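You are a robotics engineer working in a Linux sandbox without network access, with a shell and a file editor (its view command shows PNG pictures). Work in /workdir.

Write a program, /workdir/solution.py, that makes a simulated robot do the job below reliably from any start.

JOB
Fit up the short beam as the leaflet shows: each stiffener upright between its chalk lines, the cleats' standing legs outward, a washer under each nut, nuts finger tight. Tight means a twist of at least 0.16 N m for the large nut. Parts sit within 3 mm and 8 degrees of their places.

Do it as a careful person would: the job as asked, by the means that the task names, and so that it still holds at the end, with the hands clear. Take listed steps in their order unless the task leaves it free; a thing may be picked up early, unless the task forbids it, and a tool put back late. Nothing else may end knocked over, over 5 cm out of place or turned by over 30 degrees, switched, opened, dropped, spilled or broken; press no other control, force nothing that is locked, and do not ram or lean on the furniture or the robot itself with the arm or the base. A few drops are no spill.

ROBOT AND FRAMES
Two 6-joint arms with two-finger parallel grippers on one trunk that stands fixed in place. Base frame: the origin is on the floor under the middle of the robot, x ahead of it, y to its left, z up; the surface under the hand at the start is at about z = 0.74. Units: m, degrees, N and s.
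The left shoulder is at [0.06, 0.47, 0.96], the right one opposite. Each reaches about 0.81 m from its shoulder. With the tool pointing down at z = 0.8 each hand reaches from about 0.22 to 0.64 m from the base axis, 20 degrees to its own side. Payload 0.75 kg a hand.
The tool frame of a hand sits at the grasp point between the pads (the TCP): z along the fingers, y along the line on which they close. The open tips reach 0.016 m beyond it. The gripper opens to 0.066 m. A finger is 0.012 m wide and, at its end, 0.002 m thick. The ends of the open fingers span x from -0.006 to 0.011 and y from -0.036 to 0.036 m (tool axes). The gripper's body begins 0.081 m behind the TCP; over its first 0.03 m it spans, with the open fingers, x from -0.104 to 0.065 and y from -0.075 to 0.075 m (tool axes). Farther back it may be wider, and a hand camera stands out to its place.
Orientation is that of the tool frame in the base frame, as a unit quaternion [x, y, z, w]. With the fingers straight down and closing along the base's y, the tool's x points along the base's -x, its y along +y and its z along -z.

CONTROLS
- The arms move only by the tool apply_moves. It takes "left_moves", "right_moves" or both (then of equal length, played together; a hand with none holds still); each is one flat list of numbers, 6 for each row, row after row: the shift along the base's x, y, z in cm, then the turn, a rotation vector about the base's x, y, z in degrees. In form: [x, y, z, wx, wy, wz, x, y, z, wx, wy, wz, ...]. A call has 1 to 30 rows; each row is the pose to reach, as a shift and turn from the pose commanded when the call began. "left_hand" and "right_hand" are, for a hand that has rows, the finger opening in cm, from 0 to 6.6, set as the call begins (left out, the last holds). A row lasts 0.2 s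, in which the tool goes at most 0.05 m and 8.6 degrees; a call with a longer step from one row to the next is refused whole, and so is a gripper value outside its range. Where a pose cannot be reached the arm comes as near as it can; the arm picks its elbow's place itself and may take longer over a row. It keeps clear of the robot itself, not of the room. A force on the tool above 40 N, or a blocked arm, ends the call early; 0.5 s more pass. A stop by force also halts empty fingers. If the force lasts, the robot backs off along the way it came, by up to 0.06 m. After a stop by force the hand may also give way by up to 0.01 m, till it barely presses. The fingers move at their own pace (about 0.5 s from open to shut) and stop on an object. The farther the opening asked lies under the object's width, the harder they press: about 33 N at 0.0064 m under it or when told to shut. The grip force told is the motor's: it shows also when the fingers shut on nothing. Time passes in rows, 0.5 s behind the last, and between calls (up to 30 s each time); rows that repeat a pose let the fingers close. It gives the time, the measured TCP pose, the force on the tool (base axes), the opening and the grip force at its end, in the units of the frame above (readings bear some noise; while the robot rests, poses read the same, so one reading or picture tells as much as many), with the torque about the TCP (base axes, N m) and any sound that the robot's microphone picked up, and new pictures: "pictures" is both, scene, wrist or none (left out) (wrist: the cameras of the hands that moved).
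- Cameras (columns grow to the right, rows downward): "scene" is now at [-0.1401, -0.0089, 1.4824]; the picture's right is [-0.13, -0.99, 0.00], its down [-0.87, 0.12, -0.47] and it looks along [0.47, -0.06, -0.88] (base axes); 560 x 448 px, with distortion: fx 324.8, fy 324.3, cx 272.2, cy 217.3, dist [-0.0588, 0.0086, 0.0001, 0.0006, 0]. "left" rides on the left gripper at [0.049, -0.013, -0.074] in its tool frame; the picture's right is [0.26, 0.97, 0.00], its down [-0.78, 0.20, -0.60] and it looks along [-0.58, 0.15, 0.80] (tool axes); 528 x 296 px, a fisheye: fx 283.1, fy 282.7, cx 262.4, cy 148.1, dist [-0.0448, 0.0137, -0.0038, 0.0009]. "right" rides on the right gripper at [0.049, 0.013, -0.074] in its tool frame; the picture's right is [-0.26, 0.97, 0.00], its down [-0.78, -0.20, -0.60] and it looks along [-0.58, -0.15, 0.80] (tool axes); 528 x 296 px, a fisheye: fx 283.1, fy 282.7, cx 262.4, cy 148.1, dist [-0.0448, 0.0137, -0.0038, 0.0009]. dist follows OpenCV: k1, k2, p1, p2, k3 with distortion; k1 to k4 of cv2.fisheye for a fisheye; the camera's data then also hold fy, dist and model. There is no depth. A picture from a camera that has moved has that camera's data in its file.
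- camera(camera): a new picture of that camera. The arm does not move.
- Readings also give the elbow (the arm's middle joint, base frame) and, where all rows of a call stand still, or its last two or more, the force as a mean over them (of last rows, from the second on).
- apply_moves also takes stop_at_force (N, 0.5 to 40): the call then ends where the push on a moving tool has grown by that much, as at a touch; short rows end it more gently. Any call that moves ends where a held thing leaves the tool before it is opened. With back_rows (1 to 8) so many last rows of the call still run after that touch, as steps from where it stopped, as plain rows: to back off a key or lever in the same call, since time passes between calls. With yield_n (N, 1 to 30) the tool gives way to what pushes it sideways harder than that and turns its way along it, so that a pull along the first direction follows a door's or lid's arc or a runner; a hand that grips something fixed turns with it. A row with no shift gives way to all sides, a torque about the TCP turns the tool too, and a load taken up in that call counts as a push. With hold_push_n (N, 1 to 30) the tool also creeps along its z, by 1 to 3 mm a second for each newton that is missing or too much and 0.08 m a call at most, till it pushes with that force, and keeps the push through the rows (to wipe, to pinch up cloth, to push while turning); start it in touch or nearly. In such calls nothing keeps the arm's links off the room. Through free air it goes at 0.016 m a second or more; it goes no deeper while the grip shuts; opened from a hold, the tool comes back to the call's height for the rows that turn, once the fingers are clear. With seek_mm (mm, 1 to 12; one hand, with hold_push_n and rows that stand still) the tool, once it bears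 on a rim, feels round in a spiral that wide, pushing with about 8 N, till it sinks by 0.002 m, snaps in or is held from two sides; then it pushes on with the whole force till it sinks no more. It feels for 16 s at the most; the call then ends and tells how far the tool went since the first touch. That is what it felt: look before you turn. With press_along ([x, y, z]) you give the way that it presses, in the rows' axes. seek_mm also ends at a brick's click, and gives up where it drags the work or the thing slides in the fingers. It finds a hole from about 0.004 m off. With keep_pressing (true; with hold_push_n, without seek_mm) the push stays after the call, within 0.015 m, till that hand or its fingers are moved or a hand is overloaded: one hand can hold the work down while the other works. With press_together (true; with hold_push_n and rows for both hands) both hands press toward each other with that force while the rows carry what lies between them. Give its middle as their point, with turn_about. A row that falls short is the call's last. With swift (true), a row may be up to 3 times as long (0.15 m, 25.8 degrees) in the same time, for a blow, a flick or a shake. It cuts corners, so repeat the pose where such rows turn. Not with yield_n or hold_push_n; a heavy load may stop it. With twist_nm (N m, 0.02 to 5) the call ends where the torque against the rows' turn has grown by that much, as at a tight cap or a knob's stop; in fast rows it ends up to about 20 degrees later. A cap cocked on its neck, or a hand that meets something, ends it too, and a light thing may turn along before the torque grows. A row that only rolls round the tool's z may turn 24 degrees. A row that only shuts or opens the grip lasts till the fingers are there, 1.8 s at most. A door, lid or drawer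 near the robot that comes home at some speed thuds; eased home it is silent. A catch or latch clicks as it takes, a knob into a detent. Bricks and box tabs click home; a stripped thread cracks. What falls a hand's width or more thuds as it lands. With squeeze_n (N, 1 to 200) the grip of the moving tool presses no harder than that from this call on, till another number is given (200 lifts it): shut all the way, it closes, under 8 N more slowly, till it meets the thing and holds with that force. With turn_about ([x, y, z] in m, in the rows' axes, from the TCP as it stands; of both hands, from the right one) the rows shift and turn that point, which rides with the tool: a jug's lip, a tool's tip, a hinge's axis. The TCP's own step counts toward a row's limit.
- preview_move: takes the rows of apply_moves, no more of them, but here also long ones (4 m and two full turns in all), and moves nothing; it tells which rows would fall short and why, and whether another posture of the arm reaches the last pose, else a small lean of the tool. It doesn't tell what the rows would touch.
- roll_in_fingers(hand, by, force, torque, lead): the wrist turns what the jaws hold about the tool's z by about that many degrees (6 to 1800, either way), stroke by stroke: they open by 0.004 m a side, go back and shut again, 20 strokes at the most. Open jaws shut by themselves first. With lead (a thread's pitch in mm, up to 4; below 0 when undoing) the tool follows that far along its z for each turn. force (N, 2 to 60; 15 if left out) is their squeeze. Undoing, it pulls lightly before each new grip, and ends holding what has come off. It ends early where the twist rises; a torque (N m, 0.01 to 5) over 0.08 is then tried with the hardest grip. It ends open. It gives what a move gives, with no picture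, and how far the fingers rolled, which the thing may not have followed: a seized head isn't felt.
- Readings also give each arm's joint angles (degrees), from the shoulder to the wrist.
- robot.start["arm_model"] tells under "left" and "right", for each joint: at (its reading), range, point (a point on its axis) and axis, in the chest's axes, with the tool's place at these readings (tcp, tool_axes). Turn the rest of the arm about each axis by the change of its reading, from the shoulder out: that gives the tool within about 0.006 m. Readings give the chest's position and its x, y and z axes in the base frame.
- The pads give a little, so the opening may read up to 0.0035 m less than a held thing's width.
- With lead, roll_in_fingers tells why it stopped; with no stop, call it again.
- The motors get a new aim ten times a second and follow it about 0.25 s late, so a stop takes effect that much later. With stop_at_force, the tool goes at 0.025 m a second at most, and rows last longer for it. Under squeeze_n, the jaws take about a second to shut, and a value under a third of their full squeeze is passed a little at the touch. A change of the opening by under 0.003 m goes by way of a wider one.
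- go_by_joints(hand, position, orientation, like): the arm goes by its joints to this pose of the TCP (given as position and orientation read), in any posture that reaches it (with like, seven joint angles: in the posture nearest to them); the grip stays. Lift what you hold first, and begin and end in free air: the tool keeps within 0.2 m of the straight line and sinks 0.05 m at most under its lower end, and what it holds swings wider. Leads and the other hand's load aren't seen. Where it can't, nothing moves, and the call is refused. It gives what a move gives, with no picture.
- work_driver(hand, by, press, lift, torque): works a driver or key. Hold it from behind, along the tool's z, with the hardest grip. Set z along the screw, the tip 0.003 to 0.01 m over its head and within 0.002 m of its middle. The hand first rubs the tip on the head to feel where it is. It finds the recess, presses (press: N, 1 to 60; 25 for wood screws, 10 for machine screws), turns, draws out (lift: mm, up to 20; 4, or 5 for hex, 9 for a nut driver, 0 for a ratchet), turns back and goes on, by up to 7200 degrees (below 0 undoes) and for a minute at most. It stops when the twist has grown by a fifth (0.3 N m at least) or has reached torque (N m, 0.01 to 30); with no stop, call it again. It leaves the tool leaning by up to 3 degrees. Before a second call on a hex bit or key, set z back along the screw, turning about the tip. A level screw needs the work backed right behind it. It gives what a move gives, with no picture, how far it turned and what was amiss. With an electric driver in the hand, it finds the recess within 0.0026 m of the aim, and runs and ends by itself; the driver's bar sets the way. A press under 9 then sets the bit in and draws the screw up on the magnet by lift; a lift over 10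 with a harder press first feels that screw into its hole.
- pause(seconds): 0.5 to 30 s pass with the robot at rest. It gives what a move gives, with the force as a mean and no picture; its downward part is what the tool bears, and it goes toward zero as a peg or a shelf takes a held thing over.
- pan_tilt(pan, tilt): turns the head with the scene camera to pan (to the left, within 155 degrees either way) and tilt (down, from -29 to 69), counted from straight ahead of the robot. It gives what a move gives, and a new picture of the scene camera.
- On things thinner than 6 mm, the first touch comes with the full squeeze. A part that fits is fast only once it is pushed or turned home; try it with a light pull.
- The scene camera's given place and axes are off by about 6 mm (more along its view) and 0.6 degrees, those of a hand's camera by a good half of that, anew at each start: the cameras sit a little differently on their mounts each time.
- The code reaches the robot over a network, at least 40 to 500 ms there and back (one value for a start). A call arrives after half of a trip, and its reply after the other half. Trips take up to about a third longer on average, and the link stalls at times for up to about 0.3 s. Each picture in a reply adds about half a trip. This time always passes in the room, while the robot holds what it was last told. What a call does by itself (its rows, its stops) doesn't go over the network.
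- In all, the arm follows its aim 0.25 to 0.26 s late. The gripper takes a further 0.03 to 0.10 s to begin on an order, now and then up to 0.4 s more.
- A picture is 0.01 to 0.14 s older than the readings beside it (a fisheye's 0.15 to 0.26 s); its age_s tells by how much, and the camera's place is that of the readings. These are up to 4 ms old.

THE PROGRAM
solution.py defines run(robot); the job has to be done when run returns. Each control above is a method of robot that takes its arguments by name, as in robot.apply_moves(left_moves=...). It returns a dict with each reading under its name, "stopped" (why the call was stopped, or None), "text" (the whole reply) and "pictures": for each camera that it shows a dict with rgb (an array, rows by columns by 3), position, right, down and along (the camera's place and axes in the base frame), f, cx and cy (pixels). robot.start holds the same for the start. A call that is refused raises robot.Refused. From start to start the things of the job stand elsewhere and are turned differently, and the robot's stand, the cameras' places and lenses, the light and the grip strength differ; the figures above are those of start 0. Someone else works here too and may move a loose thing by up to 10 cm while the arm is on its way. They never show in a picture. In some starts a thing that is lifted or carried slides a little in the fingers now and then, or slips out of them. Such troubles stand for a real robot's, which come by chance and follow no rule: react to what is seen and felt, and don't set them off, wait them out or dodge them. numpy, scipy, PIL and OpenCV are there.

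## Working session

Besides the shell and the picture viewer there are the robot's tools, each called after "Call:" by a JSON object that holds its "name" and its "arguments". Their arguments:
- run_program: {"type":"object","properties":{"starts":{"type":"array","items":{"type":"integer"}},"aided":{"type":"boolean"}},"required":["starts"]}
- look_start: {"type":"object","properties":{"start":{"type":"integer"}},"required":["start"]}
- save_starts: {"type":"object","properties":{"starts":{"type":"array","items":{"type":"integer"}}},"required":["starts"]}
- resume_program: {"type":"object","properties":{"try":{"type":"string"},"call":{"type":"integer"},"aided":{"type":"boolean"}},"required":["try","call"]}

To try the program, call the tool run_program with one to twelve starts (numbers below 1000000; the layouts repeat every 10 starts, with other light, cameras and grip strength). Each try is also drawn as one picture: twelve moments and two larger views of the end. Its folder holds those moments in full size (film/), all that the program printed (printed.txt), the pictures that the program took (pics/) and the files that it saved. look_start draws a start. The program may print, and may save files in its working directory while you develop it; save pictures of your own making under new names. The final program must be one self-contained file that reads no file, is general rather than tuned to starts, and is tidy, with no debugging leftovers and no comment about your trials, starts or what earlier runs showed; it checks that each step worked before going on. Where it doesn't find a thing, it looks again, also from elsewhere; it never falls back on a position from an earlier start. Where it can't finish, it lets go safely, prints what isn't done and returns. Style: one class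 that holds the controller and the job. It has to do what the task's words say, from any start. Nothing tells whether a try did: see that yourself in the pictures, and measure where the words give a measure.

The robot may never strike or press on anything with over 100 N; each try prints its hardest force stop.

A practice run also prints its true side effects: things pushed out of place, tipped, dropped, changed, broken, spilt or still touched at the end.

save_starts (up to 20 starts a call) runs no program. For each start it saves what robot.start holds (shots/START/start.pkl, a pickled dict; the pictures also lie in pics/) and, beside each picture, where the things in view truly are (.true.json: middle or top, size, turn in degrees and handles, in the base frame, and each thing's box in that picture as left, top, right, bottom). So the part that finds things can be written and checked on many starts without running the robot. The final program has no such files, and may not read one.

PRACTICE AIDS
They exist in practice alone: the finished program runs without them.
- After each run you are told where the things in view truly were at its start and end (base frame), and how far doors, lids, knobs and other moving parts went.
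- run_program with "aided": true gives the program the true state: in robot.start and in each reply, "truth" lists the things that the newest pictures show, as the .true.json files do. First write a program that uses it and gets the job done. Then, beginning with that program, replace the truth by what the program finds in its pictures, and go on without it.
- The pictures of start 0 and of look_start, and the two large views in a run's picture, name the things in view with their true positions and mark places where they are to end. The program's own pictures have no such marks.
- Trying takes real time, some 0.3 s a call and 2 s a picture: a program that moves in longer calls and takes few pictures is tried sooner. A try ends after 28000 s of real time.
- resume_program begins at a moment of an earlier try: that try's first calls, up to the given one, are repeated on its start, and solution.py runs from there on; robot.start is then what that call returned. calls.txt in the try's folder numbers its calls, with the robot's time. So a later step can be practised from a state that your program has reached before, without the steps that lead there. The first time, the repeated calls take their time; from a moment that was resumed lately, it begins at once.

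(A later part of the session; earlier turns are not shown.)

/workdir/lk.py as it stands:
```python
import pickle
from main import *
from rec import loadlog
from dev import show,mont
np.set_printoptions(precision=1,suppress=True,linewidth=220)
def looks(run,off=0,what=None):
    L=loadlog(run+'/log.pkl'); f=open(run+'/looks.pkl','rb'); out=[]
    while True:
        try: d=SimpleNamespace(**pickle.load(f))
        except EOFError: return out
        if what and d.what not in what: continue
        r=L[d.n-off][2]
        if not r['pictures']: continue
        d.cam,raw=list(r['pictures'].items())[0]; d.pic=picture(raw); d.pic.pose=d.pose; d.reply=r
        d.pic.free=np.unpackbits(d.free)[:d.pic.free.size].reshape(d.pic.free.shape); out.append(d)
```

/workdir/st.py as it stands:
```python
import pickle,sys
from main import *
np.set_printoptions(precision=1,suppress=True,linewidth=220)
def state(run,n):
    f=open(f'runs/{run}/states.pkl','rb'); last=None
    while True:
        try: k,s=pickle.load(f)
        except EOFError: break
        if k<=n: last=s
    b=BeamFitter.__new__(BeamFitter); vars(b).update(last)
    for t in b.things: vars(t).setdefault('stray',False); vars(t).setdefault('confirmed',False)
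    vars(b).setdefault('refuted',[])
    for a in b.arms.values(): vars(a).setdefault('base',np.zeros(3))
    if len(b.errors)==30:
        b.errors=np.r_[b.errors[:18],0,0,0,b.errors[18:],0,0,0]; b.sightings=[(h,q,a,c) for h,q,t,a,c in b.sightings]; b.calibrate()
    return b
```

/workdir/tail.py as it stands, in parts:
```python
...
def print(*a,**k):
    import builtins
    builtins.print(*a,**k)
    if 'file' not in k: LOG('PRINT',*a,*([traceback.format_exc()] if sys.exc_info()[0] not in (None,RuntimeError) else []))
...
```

View /workdir/runs/039_start1015/film.png

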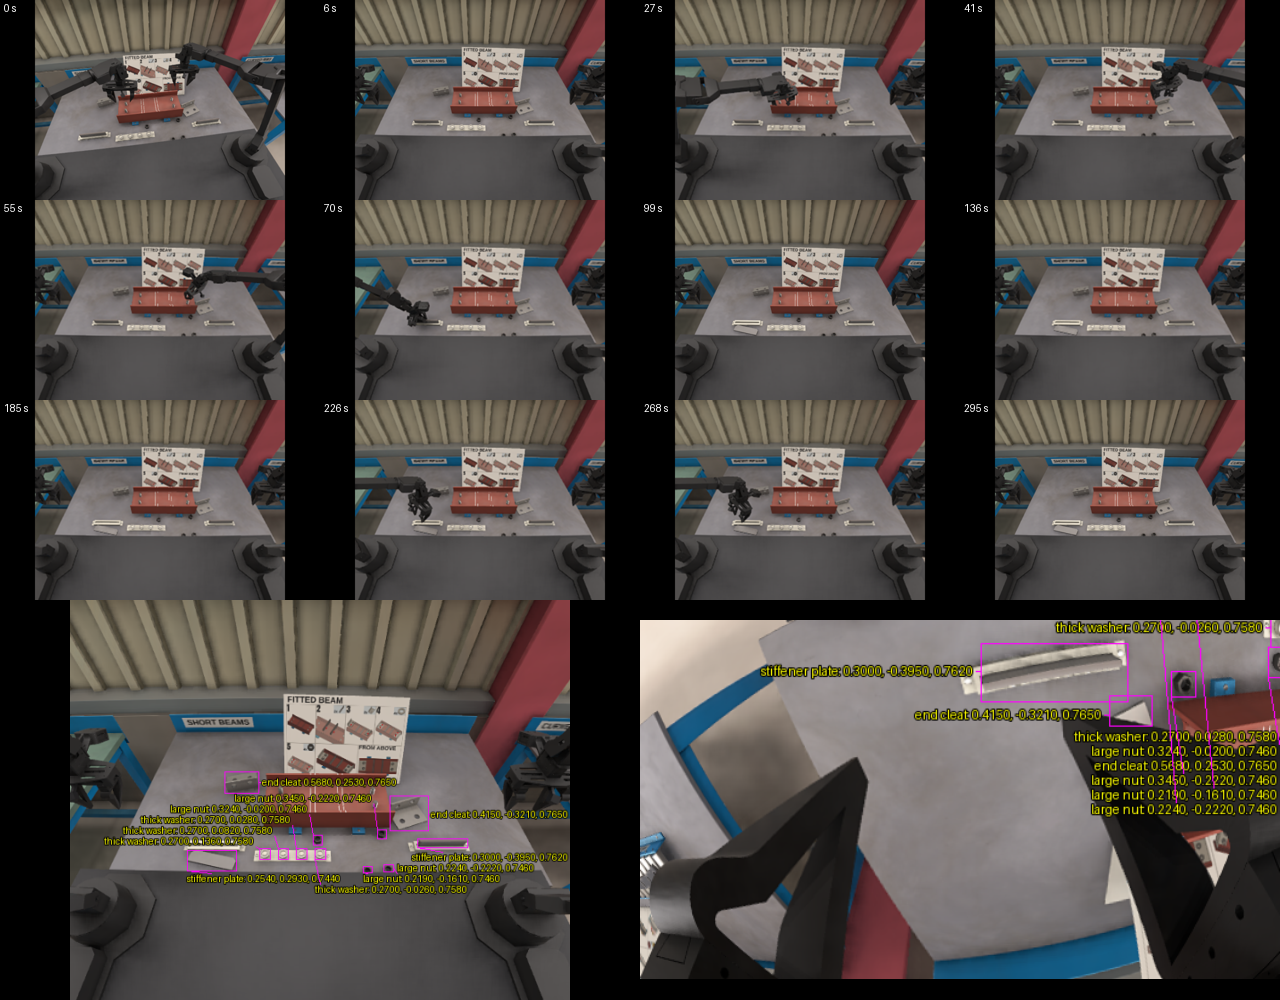

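```bash
cd /workdir; cp main.py clean_v2.py; cp -r src src_v2; cat src/f_plan.py; sed -n 200,362p src/b_shapes.py
```

```text
    # ------------------------------------------------------------ planning
    # A way is a grip with the tool's pose at one place, and a cost.

    def solids(self, *without, fixed=True):
        """All that stands on the bench, but for what the hands hold."""
        away = [*without, *(arm.part for arm in self.arms.values())]
        solids = [body for thing in self.things if all(thing is not other for other in away)
                  for body in placed(SHAPES[thing.kind], thing.pose)]
        return solids + (placed(SHAPES["beam"], self.beam) + [PLATFORM]) * fixed

    def strain(self, hand, tool, rise=0.0, load=0.0):
        """How hard a pose, one that much higher and lifting a load there are: from 0 for easy to 1 at the limits."""
        span = stretch(hand, tool)
        if not 0.2 < span < REACH:
            return np.inf
        q = self.motor_angles(hand, tool)
        heavy = shoulder_torque(hand, q, load) - self.arms[hand].strength + 1.25 if load else 0
        q = q / DEG
        return max((span - 0.54) / (REACH - 0.54), (-q[2] - 50) / 16, (q[1] - 55) / 14.3, (abs(q[3]) - 60) / 40,
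                   (30 - q[4]) / 18, (q[4] - 100) / 20, (abs(q[5]) - 130) / 33, heavy,
                   self.strain(hand, shifted(tool, rise * UP)) if rise else 0)

    @staticmethod
    def room(hand, opening, tool, solids):
        """How freely the hand stands at a pose; that its fingertips come close to a floor does not count."""
        return clearance(hand_shape(hand, opening), shifted(tool, 0.002 * UP), solids + [BENCH_TOP])

    def way_at(self, kind, pose, grip, solids, rise, load=0.0, blockers=()):
        """The best way to hold a part at a pose by a grip and raise it, with a view past the blockers."""
        reached, ways = [], []
        for turn in range(0, 360, {"washer": 20, "nut": 10}.get(kind, PERIOD[kind])):
            tool = pose @ level((0, 0, 0), turn * DEG) @ grip.pose
            if (strain := self.strain(grip.hand, tool, rise, load)) < 1:
                off_flats, wrist = abs(wrap(turn, PERIOD[kind])), to_polar(grip.hand, tool)[3] / np.pi
                reached.append((strain ** 2 + 0.3 * wrist ** 2 + 0.06 * off_flats, tool))
        for cost, tool in sorted(reached, key=lambda option: option[0]):
            if ways and cost > cheapest(ways).cost:
                break
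            room = self.room(grip.hand, grip.opening, tool, solids)
            if room > 0.002:
                eye = carry(tool, MOUNT[grip.hand][:3, 3] - 0.04 * UP)
                unseen = hidden(blockers, eye, carry(pose, SHAPES[kind].points[::5]), 0).mean()
                ways.append(SimpleNamespace(grip=grip, tool=tool, cost=cost + 2 * unseen + max(2 - room / 0.0025, 0)))
        return cheapest(ways)

    def sweep(self, grip, point, opening, solids, rise, margin=0.002):
        """The widest range of turns (low, high) through which a hand can take a round part at a point, or None."""
        middle = bearing_of(grip.hand, point) - heading_of(grip.pose)

        def works(turn):
            tool = level(point, middle + turn * DEG) @ grip.pose
            return self.strain(grip.hand, tool, rise) < 1 and self.room(grip.hand, opening, tool, solids) > margin

        for step in (12, 2):
            turns = np.arange(-180, 180, step)
            starts, ends = np.flatnonzero(np.diff(np.r_[0, list(map(works, turns)), 0])).reshape(-1, 2).T
            if len(starts):
                low, high = turns[starts[np.argmax(ends - starts)]], turns[ends[np.argmax(ends - starts)] - 1]
                while works(low - 1):
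                    low -= 1
                while works(high + 1):
                    high += 1
                return middle + low * DEG, middle + high * DEG
        return None

    def way_to_seat(self, kind, seat, grip, solids):
        """A washer is let go over its seat, higher where room is short; a nut is set on the top of its stud."""
        facts = KINDS[kind]
        if kind in ("stiffener", "cleat"):
            return self.way_at(kind, seat, grip, solids, facts.hover)
        for rise in (0.005, 0.009, 0.013, 0.016) if kind == "washer" else (facts.entry - facts.probe,):
            point = seat[:3, 3] + rise * UP
            turns = self.sweep(grip, point, facts.release, solids, facts.hover - rise)
            if turns and turns[1] - turns[0] > 3 * DEG:
                low, high = turns
                spare = min(20 * DEG, (high - low) / 2)
                turn = high - spare / 2 if kind == "nut" else np.clip(-heading_of(grip.pose), low + spare, high - spare)
                return SimpleNamespace(grip=grip, tool=level(point, turn) @ grip.pose,
                                       cost=0.4 / (high - low) + 50 * rise * (kind == "washer"))
        return None

    def ways_to_take(self, part, grips, rise, load):
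        others = self.solids(part)
        solids = others + placed(SHAPES[part.kind], part.pose) * (not self.fallen(part))
        ways = [way for grip in grips if (way := self.way_at(part.kind, part.pose, grip, solids, rise, load, others))]
        for way in ways:
            way.cost += way.grip.cost
        return sorted(ways, key=lambda way: way.cost)

    @staticmethod
    def fallen(part):
        return rest_of(part.kind, part.pose) > 0

    def sits_in(self, part, seat):
        """Whether a stiffener stands in the beam so near a seat that it need only be slid there."""
        off = np.abs(carry(inverse(seat), part.pose[:3, 3]))
        square = abs(part.pose[:3, 0] @ seat[:3, 0]) > 0.93 and lean_of(part.pose) < 8 * DEG
        return part.kind == "stiffener" and square and (off < (0.006, 0.03, 0.025)).all()

    def on_bench(self, pose):
        return pose[2, 3] < self.beam[2, 3] - BEARER + 0.002

    def can_lift(self, part, pose):
        """Whether the beam leaves the way up free."""
        thing, solids = SHAPES[part.kind], placed(SHAPES["beam"], self.beam)
        lowest = carry(pose, thing.points)[:, 2].min()
        if not self.on_bench(frame(lowest * UP)) or not lies_evenly(part.kind, pose, 8 * DEG):
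            return True
        return all(clearance(thing, shifted(pose, rise * UP), solids) > 0.0025 for rise in (0.006, 0.02, 0.05))

    def well_on_bench(self, part, pose):
        return depth_in(self.bench, carry(pose, SHAPES[part.kind].points[::3]) + 0.05 * UP).min() > 0.018

    def free_spots(self, part, leans=()):
        """Poses on the bench where the part would lie clear of all else; upright, unless leans are given."""
        yaws = np.arange(0, 360 if leans else PERIOD[part.kind], 30 if leans or KINDS[part.kind].mass else 360) * DEG
        thing, solids, spots = SHAPES[part.kind], self.solids(part), []
        rows = np.arange(0.27, self.beam[0, 3] + 0.06, 0.025 if part.kind == "stiffener" else 0.04)
        for x, y, yaw, lean in product(rows, np.arange(-0.5, 0.51, 0.05), yaws, leans or [np.eye(3)]):
            pose = frame((x, y, self.beam[2, 3] - BEARER - (thing.points @ lean[2]).min()), rot_z(yaw) @ lean)
            if self.well_on_bench(part, pose) and clearance(thing, pose, solids, 0.03) > (0.028 if leans else 0.016):
                spots.append(pose)
        return spots

    def way_down(self, part, grip, here, spots):
        """The best way to put a part on one of these spots from the tool's pose here, or None."""
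        hand, solids, ways = grip.hand, self.solids(part), []
        q = self.motor_angles(hand, here)
        for spot in sorted(spots, key=lambda spot: apart(spot, here)):
            if way := self.way_at(part.kind, spot, grip, solids, 0.025):
                raising = max(q[1] - self.motor_angles(hand, way.tool)[1], 0) * self.overloaded(hand, q)
                way.cost += 5 * apart(spot, here) + 20 * raising + lean_of(spot) % (np.pi / 2)
                ways.append(way)
            if len(ways) > 60:
                break
        return cheapest(ways)

    def slides(self, part, first=0.0):
        """Poses to which the part can slide straight, each with the room that it has there."""
        thing, slides = SHAPES[part.kind], []
        floor = carry(part.pose, thing.points)[:, 2].min()
        solids = [body for body in self.solids(part) if body.high[2] > floor + 0.0015]
        now = min(clearance(thing, part.pose, solids), 0.002) - 0.0005
        for angle in first + np.arange(12) * np.pi / 6:
            for centimetres in range(1, 13):
                pose = shifted(part.pose, centimetres / 100 * rot_z(angle)[:, 0])
                room = clearance(thing, pose, solids, 0.03)
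                if room < now:
                    break
                if centimetres % 3 == 0 and self.can_lift(part, pose) and self.well_on_bench(part, pose):
                    slides.append((pose, room))
        return slides

    def rakes(self, part, shift):
        """The ways for the shut fingertips to stand behind a part and move it by a shift. A cleat is moved by its
        crest, over which the far finger of a hand rolled on its side can also hook."""
        points, ahead = carry(part.pose, filling(part.kind)), shift / np.linalg.norm(shift)
        middle, top, across = points.mean(0), points[:, 2].max(), np.cross(UP, ahead)
        height = top - 0.012 if part.kind == "cleat" else points[:, 2].min() + 0.0015
        solids, itself = self.solids(part), placed(SHAPES[part.kind], part.pose)
        rolls, dip = (0, 1, -1) if part.kind == "cleat" else (0,), top - height + 0.005
        for share in (0, 0.15, -0.15, 0.33, -0.33):
            aside = share * np.ptp(points @ across)
            line_up = points[(np.abs((points - middle) @ across - aside) < 0.006) & (points[:, 2] > height - 0.002)]
            if not len(line_up):
                continue
            point = np.r_[(middle + aside * across + ((line_up - middle) @ ahead).min() * ahead)[:2], height]
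            for hand, tilt, turn, roll in product(SIDE, (0, -15, 12, 24, 34, 44, 52), range(-90, 91, 30), rolls):
                tool, opening = pointing(point, bearing_of(hand, point) + turn * DEG, tilt * DEG), 0.032 * abs(roll)
                tool = tool @ level((0, 0, 0), roll * np.pi / 2) @ frame((-0.005, -roll * opening / 2, -TIP))
                if self.strain(hand, tool) > 1 or roll and (tilt < 20 or tool[:3, 2] @ ahead > -0.3):
                    continue
                fingers = hand_shape(hand, opening)
                back = next((back for back in np.arange(0.004, 0.06, 0.003)
                             if clearance(fingers, shifted(tool, -back * ahead), itself) > 0.002), np.inf)
                track = [shifted(tool, along * shift - back * ahead) for along in (0, 0.5, 1) if back < 0.06]
                strain = max((self.strain(hand, pose, 0.03) for pose in track), default=np.inf)
                if strain < 1 and min(self.room(hand, opening, pose, solids) for pose in track) > 0.003:
                    cost = strain ** 2 + (tilt / 50) ** 2 + abs(turn) / 300 + 40 * abs(aside) + 20 * back
                    yield SimpleNamespace(grip=SimpleNamespace(hand=hand, opening=opening), shift=shift, dip=dip,
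                                          tool=shifted(track[0], dip * UP), cost=cost)

    def way_to_shove(self, part, grips):
        """The best rake that brings a part within reach of these grips, or nearer to that."""
        home, goals, ways = part.pose, [], []
        side = home[:3, int(part.kind == "cleat")]
        for part.pose, room in self.slides(part, np.arctan2(side[1], side[0])):
            if (length := apart(part.pose, home)) < 0.07:
                shift, far = (part.pose - home)[:3, 3], min(apart(part.pose, frame(at)) for at in SHOULDER.values())
                along = (shift @ side / length) ** 2 * (KINDS[part.kind].mass > 0)
                cost = 2 * (not self.ways_to_take(part, grips, 0.02, 0.0)) + 25 * max(far - 0.48, 0) - 60 * room
                goals.append((cost + 3 * length + 4 * along * (1.1 - along), shift))
        part.pose = home
        for cost, shift in sorted(goals, key=lambda goal: goal[0]):
            if ways and cost > cheapest(ways).cost - 0.3:
                break
            for way in self.rakes(part, shift):
                way.cost += cost
                ways.append(way)
        return cheapest(ways)

    def detour(self, part, takes, onward, dragging):
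        """The best leg to a place on the bench where one of the onward ways (if any are given) can take the part.
        A nut that may be wedged under the beam is best pulled square to it, and by a jaw's face."""
        wedged = part.kind == "nut" and not self.can_lift(part, part.pose)
        takes, onward = ([way for hand in SIDE for way in [way for way in ways if way.grip.hand == hand][:5]]
                         for ways in (takes, sorted(onward, key=lambda way: way.cost + way.grip.cost)))

        def leg_to(spot, solids):
            there = solids and solids + placed(SHAPES[part.kind], spot)
            rest = min((way.cost + way.grip.cost + take.cost for way in onward
                        if (take := self.way_at(part.kind, spot, way.grip, there, 0.02, KINDS[part.kind].mass))),
                       default=None)
            if not onward:
                rest = 20 * min(abs(apart(spot, frame(point)) - 0.42) for point in SHOULDER.values())
            legs = []
            for take in takes if rest is not None else ():
                hand, slid = take.grip.hand, shifted(take.tool, spot[:3, 3] - part.pose[:3, 3])
                if not dragging:
                    put = self.way_at(part.kind, spot, take.grip, solids, 0.02)
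                elif self.strain(hand, slid) < 1 and self.room(hand, take.grip.opening, slid, solids) > 0.002:
                    way = (slid - take.tool)[:3, 3] / apart(spot, part.pose)
                    slant, across = abs(np.prod(way @ self.beam[:3, :2])), 1 - abs(way @ slid[:3, 1])
                    cost = self.strain(hand, slid) ** 2 + wedged * (16 * slant + 2 * across)
                    put = SimpleNamespace(tool=slid, cost=cost)
                else:
                    put = None
                if put:
                    legs.append(SimpleNamespace(take=take, put=put.tool, manner="drag" if dragging else "relay",
                                                cost=1.5 + take.cost + put.cost + rest + apart(spot, part.pose)))
            return cheapest(legs)

        spots = [pose for pose, room in self.slides(part) if room > 0.01] if dragging else self.free_spots(part)
        ranked = sorted((leg.cost, index) for index, spot in enumerate(spots) if (leg := leg_to(spot, [])))
        solids, legs = self.solids(part), []
        for cost, index in ranked:
            if legs and cost > cheapest(legs).cost - 0.3:
                break
            legs += filter(None, [leg_to(spots[index], solids)])
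        return cheapest(legs)

    def plan(self, part, seat, burden=1.0):
        """The next leg of a part's way: straight to its seat, else carried or dragged to a better place.
        The arm must be able to lift that share of its weight."""
        kind, solids, on_bench = part.kind, self.solids(part), self.on_bench(part.pose)
        grips = grips_for(kind, not part.holder)
        rise = KINDS[kind].hover if part.pose[2, 3] > self.beam[2, 3] + 0.02 else 0.02
        rise, load = (0.01, 0.0) if self.sits_in(part, seat) else (rise, burden * KINDS[kind].mass)
        takes = self.ways_to_take(part, grips, rise, load) if self.can_lift(part, part.pose) else []
        legs = []
        for take in takes:
            if legs and take.cost > cheapest(legs).cost:
                break
            if put := self.way_to_seat(kind, seat, take.grip, solids):
                legs.append(SimpleNamespace(take=take, put=put.tool, manner="seat", cost=take.cost + put.cost))
        if legs and cheapest(legs).cost < 3 or self.sits_in(part, seat):
            return cheapest(legs)
        onward = list(filter(None, (self.way_to_seat(kind, seat, grip, solids) for grip in grips_for(kind, True))))
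        if takes and onward:
            legs += filter(None, [self.detour(part, takes, onward, False)])
        if not legs and onward and on_bench and kind != "washer":
            takes = self.ways_to_take(part, grips_for(kind, True, True), 0.0, 0.0)
            return self.detour(part, takes, onward, True) or self.detour(part, takes, [], True)
        return cheapest(legs)
# How a part can come to rest: upright first. A cleat may also lie on its back, or stand like a tent.
RESTS = {"stiffener": [rot_x(angle * DEG) for angle in (0, 90, -90)], "washer": [np.eye(3)],
         "cleat": [rot_y(angle * DEG) for angle in (0, 90, 212.5)], "nut": [rot_y(angle * DEG) for angle in (0, 90)]}


def rest_of(kind, pose):
    """The number of the rest to which a pose is nearest."""
    return int(np.argmax([rest[2] @ pose[2, :3] for rest in RESTS[kind]]))


def lies_evenly(kind, pose, within):
    return max(rest[2] @ pose[2, :3] for rest in RESTS[kind]) > np.cos(within)


@lru_cache
def filling(kind):
    """Points all through a part."""
    points = []
    for body in SHAPES[kind].solids:
        counts = np.maximum(((body.high - body.low) / 0.007).astype(int) + 1, 2)
        grid = np.array(list(product(*map(np.linspace, body.low, body.high, counts))))
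        points += [body.corners, grid[depth_in(body, grid) > -0.0001]]
    return np.vstack(points)


def middle_of(kind, pose):
    return carry(pose, filling(kind).mean(0))


def middles_apart(kind, pose, other):
    return np.linalg.norm(middle_of(kind, pose) - middle_of(kind, other))


def part_kind(width, opening, mass, tips, lead, seats=(), release=0.0, entry=0.0, probe=0.0, hover=0.05):
    """The fingertips reach down to tips, and lead ahead of the middle when tilted. Seats are in the beam's frame.
    Coming down, the part first meets the beam at entry over its seat, and is surely in after a further probe."""
    return SimpleNamespace(**locals())


STUDS = [(a * STUD_X, b * STUD_Y) for b in (1, -1) for a in (1, -1)]
WASHER_Z, NUT_Z = WEB_TOP + CLEAT_THICK, WEB_TOP + CLEAT_THICK + WASHER_THICK
STEPS = "stiffener", "cleat", "washer", "nut"
KINDS = {
    "stiffener": part_kind(width=PLATE_THICK, opening=0.026, mass=0.34, tips=0.014, lead=0.01, release=0.02,
                           seats=[level((0, a * CHALK_Y, WEB_TOP)) for a in (1, -1)],
                           entry=FLANGE_TOP - WEB_TOP, probe=0.013, hover=0.05),
    "cleat": part_kind(width=CLEAT_THICK, opening=0.026, mass=0.6, tips=0.02, lead=0.012, release=0.02,
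                       seats=[level((0, a * (STUD_Y - CLEAT_HOLE_X), WEB_TOP), a * np.pi / 2) for a in (1, -1)],
                       entry=STUD_TOP - WEB_TOP, probe=0.01, hover=0.048),
    "washer": part_kind(width=2 * WASHER_RADIUS, opening=0.04, mass=0.0, tips=-0.004, lead=0.008, release=0.034,
                        seats=[level((x, y, WASHER_Z)) for x, y in STUDS],
                        entry=STUD_TOP - WASHER_Z, probe=0.009, hover=0.035),
    "nut": part_kind(width=NUT_FLATS, opening=0.036, mass=0.0, tips=0.0035, lead=0.007, release=0.032,
                     seats=[level((x, y, NUT_Z)) for x, y in STUDS], entry=STUD_TOP - NUT_Z, probe=0.003, hover=0.032)}


def grip_pose(kind, tilt, tips, along=0.0, turn=0):
    """The tool's pose in the frame of a part that it holds."""
    lean, heading = np.sin(tilt * DEG), (turn + 90 * (kind in ("cleat", "nut"))) * DEG
    height = tips + max(0.011 * lean, -0.006 * lean)
    middle = np.array([CLEAT_BACK - CLEAT_THICK / 2 if kind == "cleat" else 0, 0, height])
    middle += along * rot_z(heading - wrap(turn * DEG, np.pi) * (kind == "cleat"))[:, 0]
    tool = pointing(middle, heading, tilt * DEG)
    return shifted(tool, rot_z(heading)[:, 0] * KINDS[kind].lead * lean - TIP * tool[:3, 2])


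def grips_for(kind, on_floor=False, dragging=False):
    """The grips worth trying on a kind of part. One that only drags it may be off centre and askew."""
    facts, tilts = KINDS[kind], (0, 10, -10, 20, -20, 25, 30, 33, 36, 40, 43, 46, 50)
    offsets, turns = {"stiffener": ((0, -0.01, -0.02), (0,)), "cleat": ((0, -0.008), (0, 180))}.get(kind, ((0,), (0,)))
    shallow = kind == "washer" and on_floor
    if shallow:
        offsets = (0.003,)
    elif dragging:
        tilts = (0, -15, 15, 25, 35, 45)
        offsets, turns = {"stiffener": ((0, -0.03, 0.03), (0,)), "nut": ((0, -0.003, -0.005), (0,)),
                          "cleat": ((0, -0.025, 0.025, -0.042, 0.042), (0, 180, 25, -25, 155, 205))}[kind]
    grips = []
    for hand, tilt, along, turn in product(SIDE, tilts, offsets, turns):
        tips = 0.0005 if shallow else facts.tips + 0.006 * (kind == "stiffener" and tilt > 42)
        off_centre = (along / 0.0055) ** 2 if kind == "nut" else abs(along) * (15 if dragging else 60)
        cost = (tilt / 40) ** 2 * (1 + 2 * shallow) + off_centre + (turn % 180 > 0)
        grips.append(SimpleNamespace(hand=hand, cost=cost, pose=grip_pose(kind, tilt, tips, along, turn),
                                     width=facts.width, opening=facts.opening + 0.012 * (turn % 180 > 0)))
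    return grips


def rescue_grips(kind, rest):
    """Grips on a part that has fallen over, and the attitudes from which it then tips to a better rest.
    A stiffener is taken by its long edges, a cleat on its back by its toe, and one like a tent by its holes."""
    if kind == "stiffener":
        tips, axes, width, opening = (-0.012, 0.001 - PLATE_THICK / 2, PLATE_TALL / 2), rot_x(-np.pi / 2), 0.038, 0.052
        tilts, leans = (0, 12, -12, 25, 35), ()
    elif kind == "nut":
        tips, axes, width, opening = (0.008, 0, NUT_TALL / 2), rot_y(-np.pi / 2), NUT_FLATS, 0.038
        tilts, leans = (0, 20, -20), (35, 145, 45, 135)
    elif rest == 1:
        tips, axes, width, opening = (-0.006, 0, CLEAT_THICK / 2), rot_y(-np.pi / 2) @ rot_z(np.pi / 2), 0.006, 0.03
        tilts, leans = (0, 20, -20, 35, 45), (35, 44, 52)
    else:
        tips, axes, width, opening = (CLEAT_HOLE_X, 0, 0.007), rot_y(np.pi), 0.038, 0.051
        tilts, leans = (0, 10, -10), (124, 131, 138)
    grips = []
    for hand, tilt, turn in product(SIDE, tilts, (0, np.pi)):
        pose = frame(tips, axes) @ pointing(0.005 * abs(np.sin(tilt * DEG)) * UP, turn, tilt * DEG)
        grips.append(SimpleNamespace(hand=hand, cost=(tilt / 30) ** 2, width=width, opening=opening,
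                                     pose=pose @ frame((-0.0045, 0, -TIP))))
    return grips, [rot_y(lean * DEG) for lean in leans]


def on_nut(way, point, turn):
    """The tool's pose on a nut at a point. Beyond the way's plain turns it rolls about its own z instead."""
    grip, plain = way.grip.pose, np.clip(turn, *way.turns)
    middle = frame(carry(inverse(grip), NUT_TALL / 2 * UP))
    return level(point, plain) @ grip @ middle @ level((0, 0, 0), (turn - plain) / grip[2, 2]) @ inverse(middle)


def screwed(pose, turn):
    """A nut's pose after a clockwise turn on its stud."""
    return level(pose[:3, 3] - PITCH * turn / (2 * np.pi) * UP, yaw_of(pose) - turn)


# The hand in the tool frame; a finger's y counts outward from the jaw's face.
TIP = 0.016


def on_finger(points, side, opening):
    return np.array([(x, side * (opening / 2 + y), z) for x, y, z in points])


@lru_cache(maxsize=64)
def finger_shape(opening):
    """The fingers as the hand's camera sees them."""
    far_edge = [(-0.0009, 0.0001, 0.014), (-0.0103, 0.0027, -0.012), (-0.0204, 0.0055, -0.04)]
    back_edge = [(0.01, 0.003, 0.014), (0.0125, 0.0087, 0.001), (0.0151, 0.0144, -0.012), (0.0184, 0.021, -0.028)]
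    tip_edge = [(0.0104, 0, 0.0162), (-0.0001, -0.0001, 0.016)]
    window_edge = [(0.0037, 0.00185, -0.0026), (0.0115, 0.0061, -0.0435)]
    blade = tip_edge + far_edge + back_edge + [(0.0104, 0.002, TIP), (0, 0.002, TIP), (-0.0103, 0.0144, -0.012),
                                               (0.021, 0.0257, -0.04), (0.0204, 0.0055, -0.038),
                                               (-0.0204, 0.0257, -0.04)]
    heel = [(x, y, z) for x, z in ((0.021, -0.039), (0.031, -0.048), (0.033, -0.056), (0.028, -0.068),
                                   (-0.029, -0.068), (-0.0204, -0.039)) for y in (0.0055, 0.031)]
    edges, bodies = [], []
    for side in (-1, 1):
        edges += [path(on_finger(tip_edge, side, opening), step=0.0013, weight=2)]
        edges += [path(on_finger(points, side, opening), step=0.002) for points in (far_edge, back_edge, window_edge)]
        bodies += [wire(hull(on_finger(points, side, opening)), 0.005) for points in (blade, heel)]
    return shape(edges), bodies


@lru_cache(maxsize=64)
def hand_shape(hand, opening):
    """The room that the hand takes: fingers, rail, camera, housing and wrist."""
    outline = ((-0.006, TIP, 0, 0.002), (0.011, TIP, 0, 0.002), (-0.022, -0.04, 0.004, 0.026),
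               (0.032, -0.049, 0.005, 0.028), (-0.025, -0.08, 0.005, 0.03), (0.028, -0.08, 0.005, 0.03))
    finger = [(x, y, z) for x, z, *sides in outline for y in sides]
    camera = [(x, MOUNT[hand][1, 3] * 1.15 + y, z) for y in (-0.01, 0.01)
              for x, z in ((0.02, -0.085), (0.053, -0.071), (0.066, -0.082), (0.06, -0.097), (0.02, -0.105))]
    solids = [hull(on_finger(finger, side, opening)) for side in (-1, 1)]
    solids += [hull(camera), box((-0.024, -0.075, -0.11), (0.024, 0.075, -0.078)),
               box((-0.104, -0.035, -0.135), (-0.02, 0.035, -0.095)),
               box((-0.035, -0.035, -0.23), (0.035, 0.035, -0.1))]
    return shape(solids=solids, step=0.007)
```

```bash
cd /workdir; cat t23.py; head -20 mc_s0.txt; ls -t t*.py | head -12; grep -l "mc_\|way_to_shove" t*.py; sed -n 120,236p src/a_base.py
```

```text
# stray search on the drop pictures
from lk import *
from st import state
import sys,time
N={'stiffener':'stiffener plate','cleat':'end cleat','washer':'thick washer','nut':'large nut'}
kinds=sys.argv[1].split(','); what=sys.argv[2].split(','); ims=[]
for k in sys.argv[3:]:
    run='023_start'+k
    for d in looks('runs/'+run,0,what):
        if d.kind not in kinds: continue
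        s=state(run,d.n); s.beam=d.beam; s.things=[t for t in d.things if t.pose[2,3]>0]
        for t in s.things: t.stray=False
        t0=time.process_time(); area=hull(np.r_[s.bench.corners,s.bench.corners-(0.05*d.pic.fisheye,0,0)])
        view=s.unexplained(d.pic,d.kind); fits=rummage(view,d.kind,s.ground(),area,s.solids())
        T=[t for t in d.reply['truth'] if t['name']==N[d.kind]]; mid=(SHAPES[d.kind].points.max(0)+SHAPES[d.kind].points.min(0))/2
        off=s.beam[:3,3]-np.r_[{0:(0.445,-0.05),3:(0.445,-0.05),5:(0.445,-0.05),1:(0.495,0),2:(0.495,0),4:(0.545,0),6:(0.595,-0.1),7:(0.595,-0.05),8:(0.595,0),9:(0.495,0.05)}[int(k)%10],0.752]
        def desc(f):
            ev=np.linalg.eigvalsh(f.info[:3,:3])
            c=carry(f.pose,mid)-off; t=min(T,key=lambda t:np.linalg.norm(t['centre']-c),default=dict(centre=np.zeros(3),tilt=0))
            ln=np.ptp(SHAPES[d.kind].edges[:,:2])*view.focal[0]/np.linalg.norm((f.pose-view.pose)[:3,3])
            e=np.linalg.norm(t['centre']-c)*1000
            return e,f"{'+' if s.convincing_stray(view,d.kind,f) else '-'}e{e:.0f} L{lean_of(f.pose)/DEG:.0f}/{t['tilt']} s{f.share:.2f} q{f.quality:.2f} n{f.size/ln:.2f} b{ev[1]/ev[2]:.2f}"+(f" c{contrast(view,f.pose):.2f}" if d.kind=='nut' else '')
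        lim=7 if d.pic.fisheye else 12
        D=[desc(f) for f in fits]
        print(k,d.n,d.kind[:2],d.cam[0],f"{time.process_time()-t0:.0f}s",'TRUE',next((f"#{i} {x}" for i,(e,x) in enumerate(D) if e<lim),''),'| FALSE',next((f"#{i} {x}" for i,(e,x) in enumerate(D) if e>=lim*2.5 and x[0]=='+'),''),flush=True)
        show(view,[(SHAPES[d.kind],f.pose,s.solids()) for f in fits[:1]],f'v/dr_{k}_{d.n}.jpg',1.2)
0 0 2/3 N[-192 330  8]y-75 0s
0 1 3/3 0s
1 0 3/3 0s
1 1 3/3 0s
4 0 3/3 0s
4 1 3/3 0s
6 0 3/3 1s
6 1 3/3 0s
7 0 3/3 1s
7 1 3/3 0s
8 0 3/3 0s
8 1 3/3 0s
9 0 3/3 0s
9 1 3/3 0s
t50.py
t49.py
t48.py
t47.py
t46.py
t45.py
t44.py
t43.py
t42.py
t41.py
t40.py
tail.py
t26.py
t36.py
t46.py
tail.py
TOOL_AXES = np.array([[0.0, 0, 1], [0, 1, 0], [-1, 0, 0]])
MOUNT = {"left": twist(np.array([0.04887, -0.01327, -0.0738, -0.54311, -0.4185, 1.26417])),
         "right": twist(np.array([0.04887, 0.01327, -0.0738, -0.44648, -0.58197, 1.7599]))}


def chain(hand, q):
    """The tool's pose at these joint angles, with a point on each joint's axis and the axes."""
    waist = rot_z(q[0])
    upper = waist @ rot_y(q[1])
    fore = upper @ rot_y(q[2])
    pitch = fore @ rot_x(q[3]) @ rot_y(q[4])
    spin = pitch @ rot_x(q[5])
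    shoulder = SHOULDER[hand]
    elbow = shoulder + upper @ UPPER_ARM
    wrist = elbow + fore[:, 0] * FOREARM
    tool = frame(wrist + spin[:, 0] * WRIST_TO_TCP, spin @ TOOL_AXES)
    points = np.array([shoulder, shoulder, elbow, wrist, wrist, wrist])
    axes = np.array([UP, waist[:, 1], waist[:, 1], fore[:, 0], pitch[:, 1], spin[:, 0]])
    return tool, points, axes


def forward(hand, q):
    return chain(hand, q)[0]


def jacobian(hand, q, about=None):
    tool, points, axes = chain(hand, q)
    return np.r_[np.cross(axes, (tool[:3, 3] if about is None else about) - points).T, axes.T]


def stretch(hand, tool):
    """Distance from the shoulder to the wrist."""
    return np.linalg.norm(tool[:3, 3] - tool[:3, 2] * WRIST_TO_TCP - SHOULDER[hand])


def bearing_of(hand, point):
    return np.arctan2(*(point - SHOULDER[hand])[1::-1])


def solve_joints(hand, tool):
    """Joint angles for a tool pose, elbow up; beyond reach, those of the stretched arm."""
    wrist = tool[:3, 3] - tool[:3, 2] * WRIST_TO_TCP - SHOULDER[hand]
    upper = np.linalg.norm(UPPER_ARM)
    span = min(np.linalg.norm(wrist), upper + FOREARM - 0.002)
    waist, rise = np.arctan2(wrist[1], wrist[0]), np.arctan2(wrist[2], np.hypot(*wrist[:2]))
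    at_shoulder = np.arccos(np.clip((upper ** 2 + span ** 2 - FOREARM ** 2) / (2 * upper * span), -1, 1))
    at_wrist = np.arccos(np.clip((FOREARM ** 2 + span ** 2 - upper ** 2) / (2 * FOREARM * span), -1, 1))
    shoulder = np.arctan2(UPPER_ARM[2], UPPER_ARM[0]) - rise - at_shoulder
    rest = (rot_z(waist) @ rot_y(at_wrist - rise)).T @ tool[:3, :3] @ TOOL_AXES.T
    return np.array([waist, shoulder, at_wrist - rise - shoulder, np.arctan2(rest[1, 0], -rest[2, 0]),
                     np.arccos(np.clip(rest[0, 0], -1, 1)), np.arctan2(rest[0, 1], rest[0, 2])])


def read_pose(reply, hand):
    return frame(reply[hand + "_position"], Rotation.from_quat(reply[hand + "_orientation"]).as_matrix())


def read_joints(reply, hand):
    """The motors' angles, sharpened with the finer reading of the tool's position."""
    angles, side = np.radians(reply[hand + "_joint angles"]), SIDE[hand]
    q = np.array([-side * angles[0], angles[1], angles[3] - np.pi / 2, -side * angles[4], angles[5],
                  -side * angles[6]])
    trust = np.r_[[1 / 0.00007] * 3, [1 / 0.0012] * 3]
    rows = jacobian(hand, q) * trust[:, None]
    miss = gap(forward(hand, q), read_pose(reply, hand)) * trust
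    return q + np.linalg.solve(rows.T @ rows + np.eye(6) / 0.001 ** 2, rows.T @ miss)


def weights(hand, q, load):
    """The torques on the joints from the arm's own weight and from its load."""
    tool, points, axes = chain(hand, q)
    shoulder, elbow, wrist = points[1:4]
    masses = [(1, (shoulder + elbow) / 2, 0.8), (2, 0.55 * elbow + 0.45 * wrist, 0.35),
              (3, 0.1 * elbow + 0.9 * wrist, 0.4), (5, tool[:3, 3] - 0.125 * tool[:3, 2], 0.6)]
    own = sum(np.where(np.arange(6) <= last, (axes * np.cross(at - points, -9.81 * mass * UP)).sum(1), 0)
              for last, at, mass in masses)
    return own, (axes * np.cross(tool[:3, 3] - points, -9.81 * load * UP)).sum(1)


def shoulder_torque(hand, q, load):
    return sum(weights(hand, q, load))[1]


def rest_band(hand, q, load):
    """How far each joint rests from its aim after turning forward (row 0) or backward (row 1)."""
    own, held = weights(hand, q, load)
    sag = np.array([0, 0.23, 0.13, 0, 0, 0]) * own + np.array([0, 0.23, 0.25, 0.5, 0.5, 0]) * held
    friction = np.array([0.18, 0.65, 0.3, 0.2, 0.22, 0.24]) + np.array([0, 0.088, 0.07, 0, 0, 0]) * np.abs(own + held)
    return np.array([sag - friction, sag + friction]) * DEG


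def with_shoulder_at(hand, q, angle, point):
    """Joint angles that keep a point of the tool frame in place with the shoulder at another angle; the tool leans."""
    goal, free, trust = forward(hand, q) @ frame(point), np.arange(6) != 1, np.repeat([1, 0.01], 3)
    q = np.where(free, q, angle)
    for _ in range(6):
        now = forward(hand, q) @ frame(point)
        rows = jacobian(hand, q, now[:3, 3])[:, free] * trust[:, None]
        q[free] += np.clip(np.linalg.lstsq(rows, gap(now, goal) * trust, rcond=None)[0], -0.3, 0.3)
    return q


def to_polar(hand, tool):
    """A tool pose as the wrist's radius and bearing from the shoulder, height, heading from the bearing, tilt, roll."""
    x, y, _ = tool[:3, 3] - tool[:3, 2] * WRIST_TO_TCP - SHOULDER[hand]
    bearing, axes = np.arctan2(y, x), tool[:3, :3]
    return np.array([np.hypot(x, y), bearing, tool[2, 3], wrap(heading_of(tool) - bearing),
                     np.arctan2(-axes[2, 0], -axes[2, 2]), np.arcsin(axes[2, 1])])


def from_polar(hand, polar, reach=0.598):
    """The pose for these polar values, drawn in toward the shoulder where it is out of reach."""
    radius, bearing, height, heading, tilt, roll = polar
    tool = pointing((0, 0, height), bearing + heading, tilt, roll)
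    wrist = tool[:3, 3] - tool[:3, 2] * WRIST_TO_TCP - SHOULDER[hand]
    radius = min(radius, np.sqrt(reach ** 2 - wrist[2] ** 2))
    return shifted(tool, (radius * rot_z(bearing)[:, 0] - wrist) * (1, 1, 0))
```

```bash
cd /workdir; cat t36.py; cat t46.py; grep -h "tilt\|stiffener" /dev/null; python - <<'E'
import glob,pickle,numpy as np
# where did slipped stiffeners land in all aided runs
import re
for f in sorted(glob.glob('/workdir/runs/0[23]*/dev.txt')):
    for l in open(f):
        if 'STANDUP stiffener' in l: print(f.split('/')[-2],l.strip()[:130])
E
```

```text
from t32 import *
for run,n,kind,pose in (('026_start604',32,'stiffener',None),('026_start608',29,'stiffener',((-37,241.4,-8.6),109,rot_x(np.pi/2))),('026_start608',29,'stiffener',((-37,241.4,-8.6),109,rot_x(-np.pi/2))),('026_start609',103,'cleat',((132,482,13),-113,RESTS['cleat'][2])),('026_start609',103,'cleat',((132,482,13),67,RESTS['cleat'][2])),('026_start609',103,'cleat',((180,400,13),20,RESTS['cleat'][2]))):
    s=state(run,n); s.reply=None
    for a in s.arms.values(): a.part=None
    if pose: part=s.add(kind,s.beam@frame(np.array(pose[0])/1000,rot_z(pose[1]*DEG)@pose[2]),stray=True)
    else: part=[p for p in s.all_of(kind) if p.stray][0]
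    grips,_=rescue_grips(kind,rest_of(kind,part.pose)); t=time.process_time()
    takes=s.ways_to_take(part,grips,0.03,0)
    w=s.way_to_shove(part,grips); leg=takes and not s.can_lift(part,part.pose) and s.detour(part,takes,[],True); print("  lift",s.can_lift(part,part.pose),"drag",leg and (leg.put-leg.take.tool)[:3,3]*1000)
    print(run,rel(s,part.pose),'mid',(middle_of(kind,part.pose)-s.beam[:3,3])*1000,'takes',len(takes),w and (w.grip.hand,w.shift*1000,'tip',(carry(w.tool,[0.005,0,TIP])-s.beam[:3,3])*1000,'dip',round(w.dip*1000),'tilt',round(to_polar(w.grip.hand,w.tool)[4]/DEG),'head',round(heading_of(w.tool)/DEG),round(w.cost,1)),f"{time.process_time()-t:.0f}s")
from lk import *
from st import state
import time
s=state('033_start84',86); L=loadlog('runs/033_start84/log.pkl'); s.reply=L[86][2]
part=s.loose('cleat')[0]; s.vain_shoves=[]
home=part.pose
for x,y in ((0.689,0.249),(0.72,0.25),(0.74,0.3),(0.76,0.4),(0.72,0.42)):
  for yaw in (-43,0,45,90,135,180,225,270):
    part.pose=level((x,y,home[2,3]),yaw*DEG); t=time.time()
    if clearance(SHAPES['cleat'],part.pose,s.solids(part))<0.002: print(x,y,yaw,'collides'); continue
    ch=s.next_leg('cleat')
    if ch: print(x,y,yaw,ch[2].manner,f"{ch[2].cost:.1f}"); continue
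    w=s.way_to_shove(part,grips_for('cleat',True))
    print(x,y,yaw,w and (w.grip.opening,w.shift[:2]*1000,round(w.cost,1),f"h{heading_of(w.tool)/DEG:.0f} t{to_polar(w.grip.hand,w.tool)[4]/DEG:.0f}",carry(inverse(part.pose)@w.tool,(0.005,0,TIP))*1000),f"{time.time()-t:.0f}s",flush=True)
025_start600 52/381s STANDUP stiffener 1 [-21.5 276.5  -7.8] y102 L81 true [0.442, 0.23] z0.746 y-78 t90
025_start600 55/410s STANDUP stiffener 1 [-22.2 275.9  -2.1] y102 L90 true [0.442, 0.23] z0.746 y-78 t90
025_start600 67/442s STANDUP stiffener 1 [ 26.8 351.4  -9.2] y150 L90 true [0.481, 0.317] z0.74 y-30 t90
026_start601 32/110s STANDUP stiffener 1 [-30.7 243.5  28.5] y115 L97 true [0.482, 0.251] z0.746 y-65 t99
026_start604 32/96s STANDUP stiffener 1 [-35.5 210.   -9. ] y157 L90 true [0.516, 0.228] z0.74 y-23 t90
026_start604 42/128s STANDUP stiffener 1 [-35.  210.5  -9.1] y157 L90 true [0.517, 0.228] z0.74 y-23 t90
026_start604 50/159s STANDUP stiffener 1 [-34.7 215.4  -9. ] y157 L90 true [0.517, 0.233] z0.74 y-23 t90
026_start604 60/192s STANDUP stiffener 1 [-35.2 218.1  -9. ] y157 L90 true [0.516, 0.236] z0.74 y-23 t90
026_start604 70/224s STANDUP stiffener 1 [-36.  222.5 -11.6] y157 L86 true [0.515, 0.24] z0.74 y-23 t90
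026_start604 78/254s STANDUP stiffener 1 [-35.7 223.9 -11.2] y157 L88 true [0.516, 0.242] z0.74 y-23 t90
026_start604 87/286s STANDUP stiffener 1 [-33.6 229.4  -8.4] y157 L96 true [0.518, 0.247] z0.74 y-22 t90
026_start604 94/309s STANDUP stiffener 1 [-33.5 229.6  -8.9] y158 L90 true [0.518, 0.247] z0.74 y-22 t90
026_start604 97/320s STANDUP stiffener 1 [-32.5 229.1  -9.5] y157 L94 true [0.518, 0.247] z0.74 y-22 t90
026_start604 105/350s STANDUP stiffener 1 [-33.2 229.3  -8.6] y157 L96 true [0.518, 0.247] z0.74 y-23 t90
026_start604 112/373s STANDUP stiffener 1 [-33.1 229.6  -8.9] y157 L90 true [0.518, 0.247] z0.74 y-23 t90
026_start604 115/384s STANDUP stiffener 1 [-32.4 229.2  -9.7] y157 L93 true [0.518, 0.247] z0.74 y-23 t90
026_start604 124/415s STANDUP stiffener 1 [-35.9 235.1  -9.1] y156 L90 true [0.516, 0.252] z0.74 y-24 t90
027_start604 32/96s STANDUP stiffener 1 [-35.5 210.   -9. ] y157 L90 true [0.516, 0.228] z0.74 y-23 t90
027_start604 40/121s STANDUP stiffener 1 [-31.4 221.9  -9. ] y148 L90 true [0.523, 0.238] z0.74 y-32 t90
027_start604 49/156s STANDUP stiffener 1 [-19.5 237.7  -9.1] y148 L90 true [0.535, 0.254] z0.74 y-32 t90
027_start604 61/197s STANDUP stiffener 1 [-49.7 247.4  -8.9] y120 L90 true [0.512, 0.257] z0.74 y-60 t90
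027_start604 71/229s STANDUP stiffener 1 [-80.4 298.2  -8.9] y120 L90 true [0.48, 0.307] z0.74 y-60 t90
027_start604 85/271s STANDUP stiffener 1 [-87.3 294.6 -10.3] y115 L90 true [0.475, 0.302] z0.74 y-65 t90
037_start91 20/84s STANDUP stiffener 1 [-164.2  320.4   -8.1] y91 L90 true [0.35, 0.345] z0.743 y-90 t0
037_start91 24/101s STANDUP stiffener 2 [-125.1  366.3   -8.3] y90 L90 true [0.35, 0.345] z0.743 y-90 t0
037_start91 37/150s STANDUP stiffener 2 [-125.7  366.3   -7.6] y90 L90 true [0.35, 0.345] z0.743 y-90 t0
037_start95 44/153s STANDUP stiffener 1 [  0.7 319.7  -8.6] y7 L90 true [0.448, 0.251] z0.74 y7 t90
037_start98 20/85s STANDUP stiffener 1 [-158.   351.4   -8.1] y91 L90 true [0.45, 0.345] z0.743 y-90 t0
037_start98 24/102s STANDUP stiffener 2 [-123.8  365.3   -8.1] y90 L90 true [0.45, 0.345] z0.743 y-90 t0
038_start91 37/150s STANDUP stiffener 2 [-125.7  366.3   -7.6] y90 L90 true [0.35, 0.345] z0.743 y-90 t0
```

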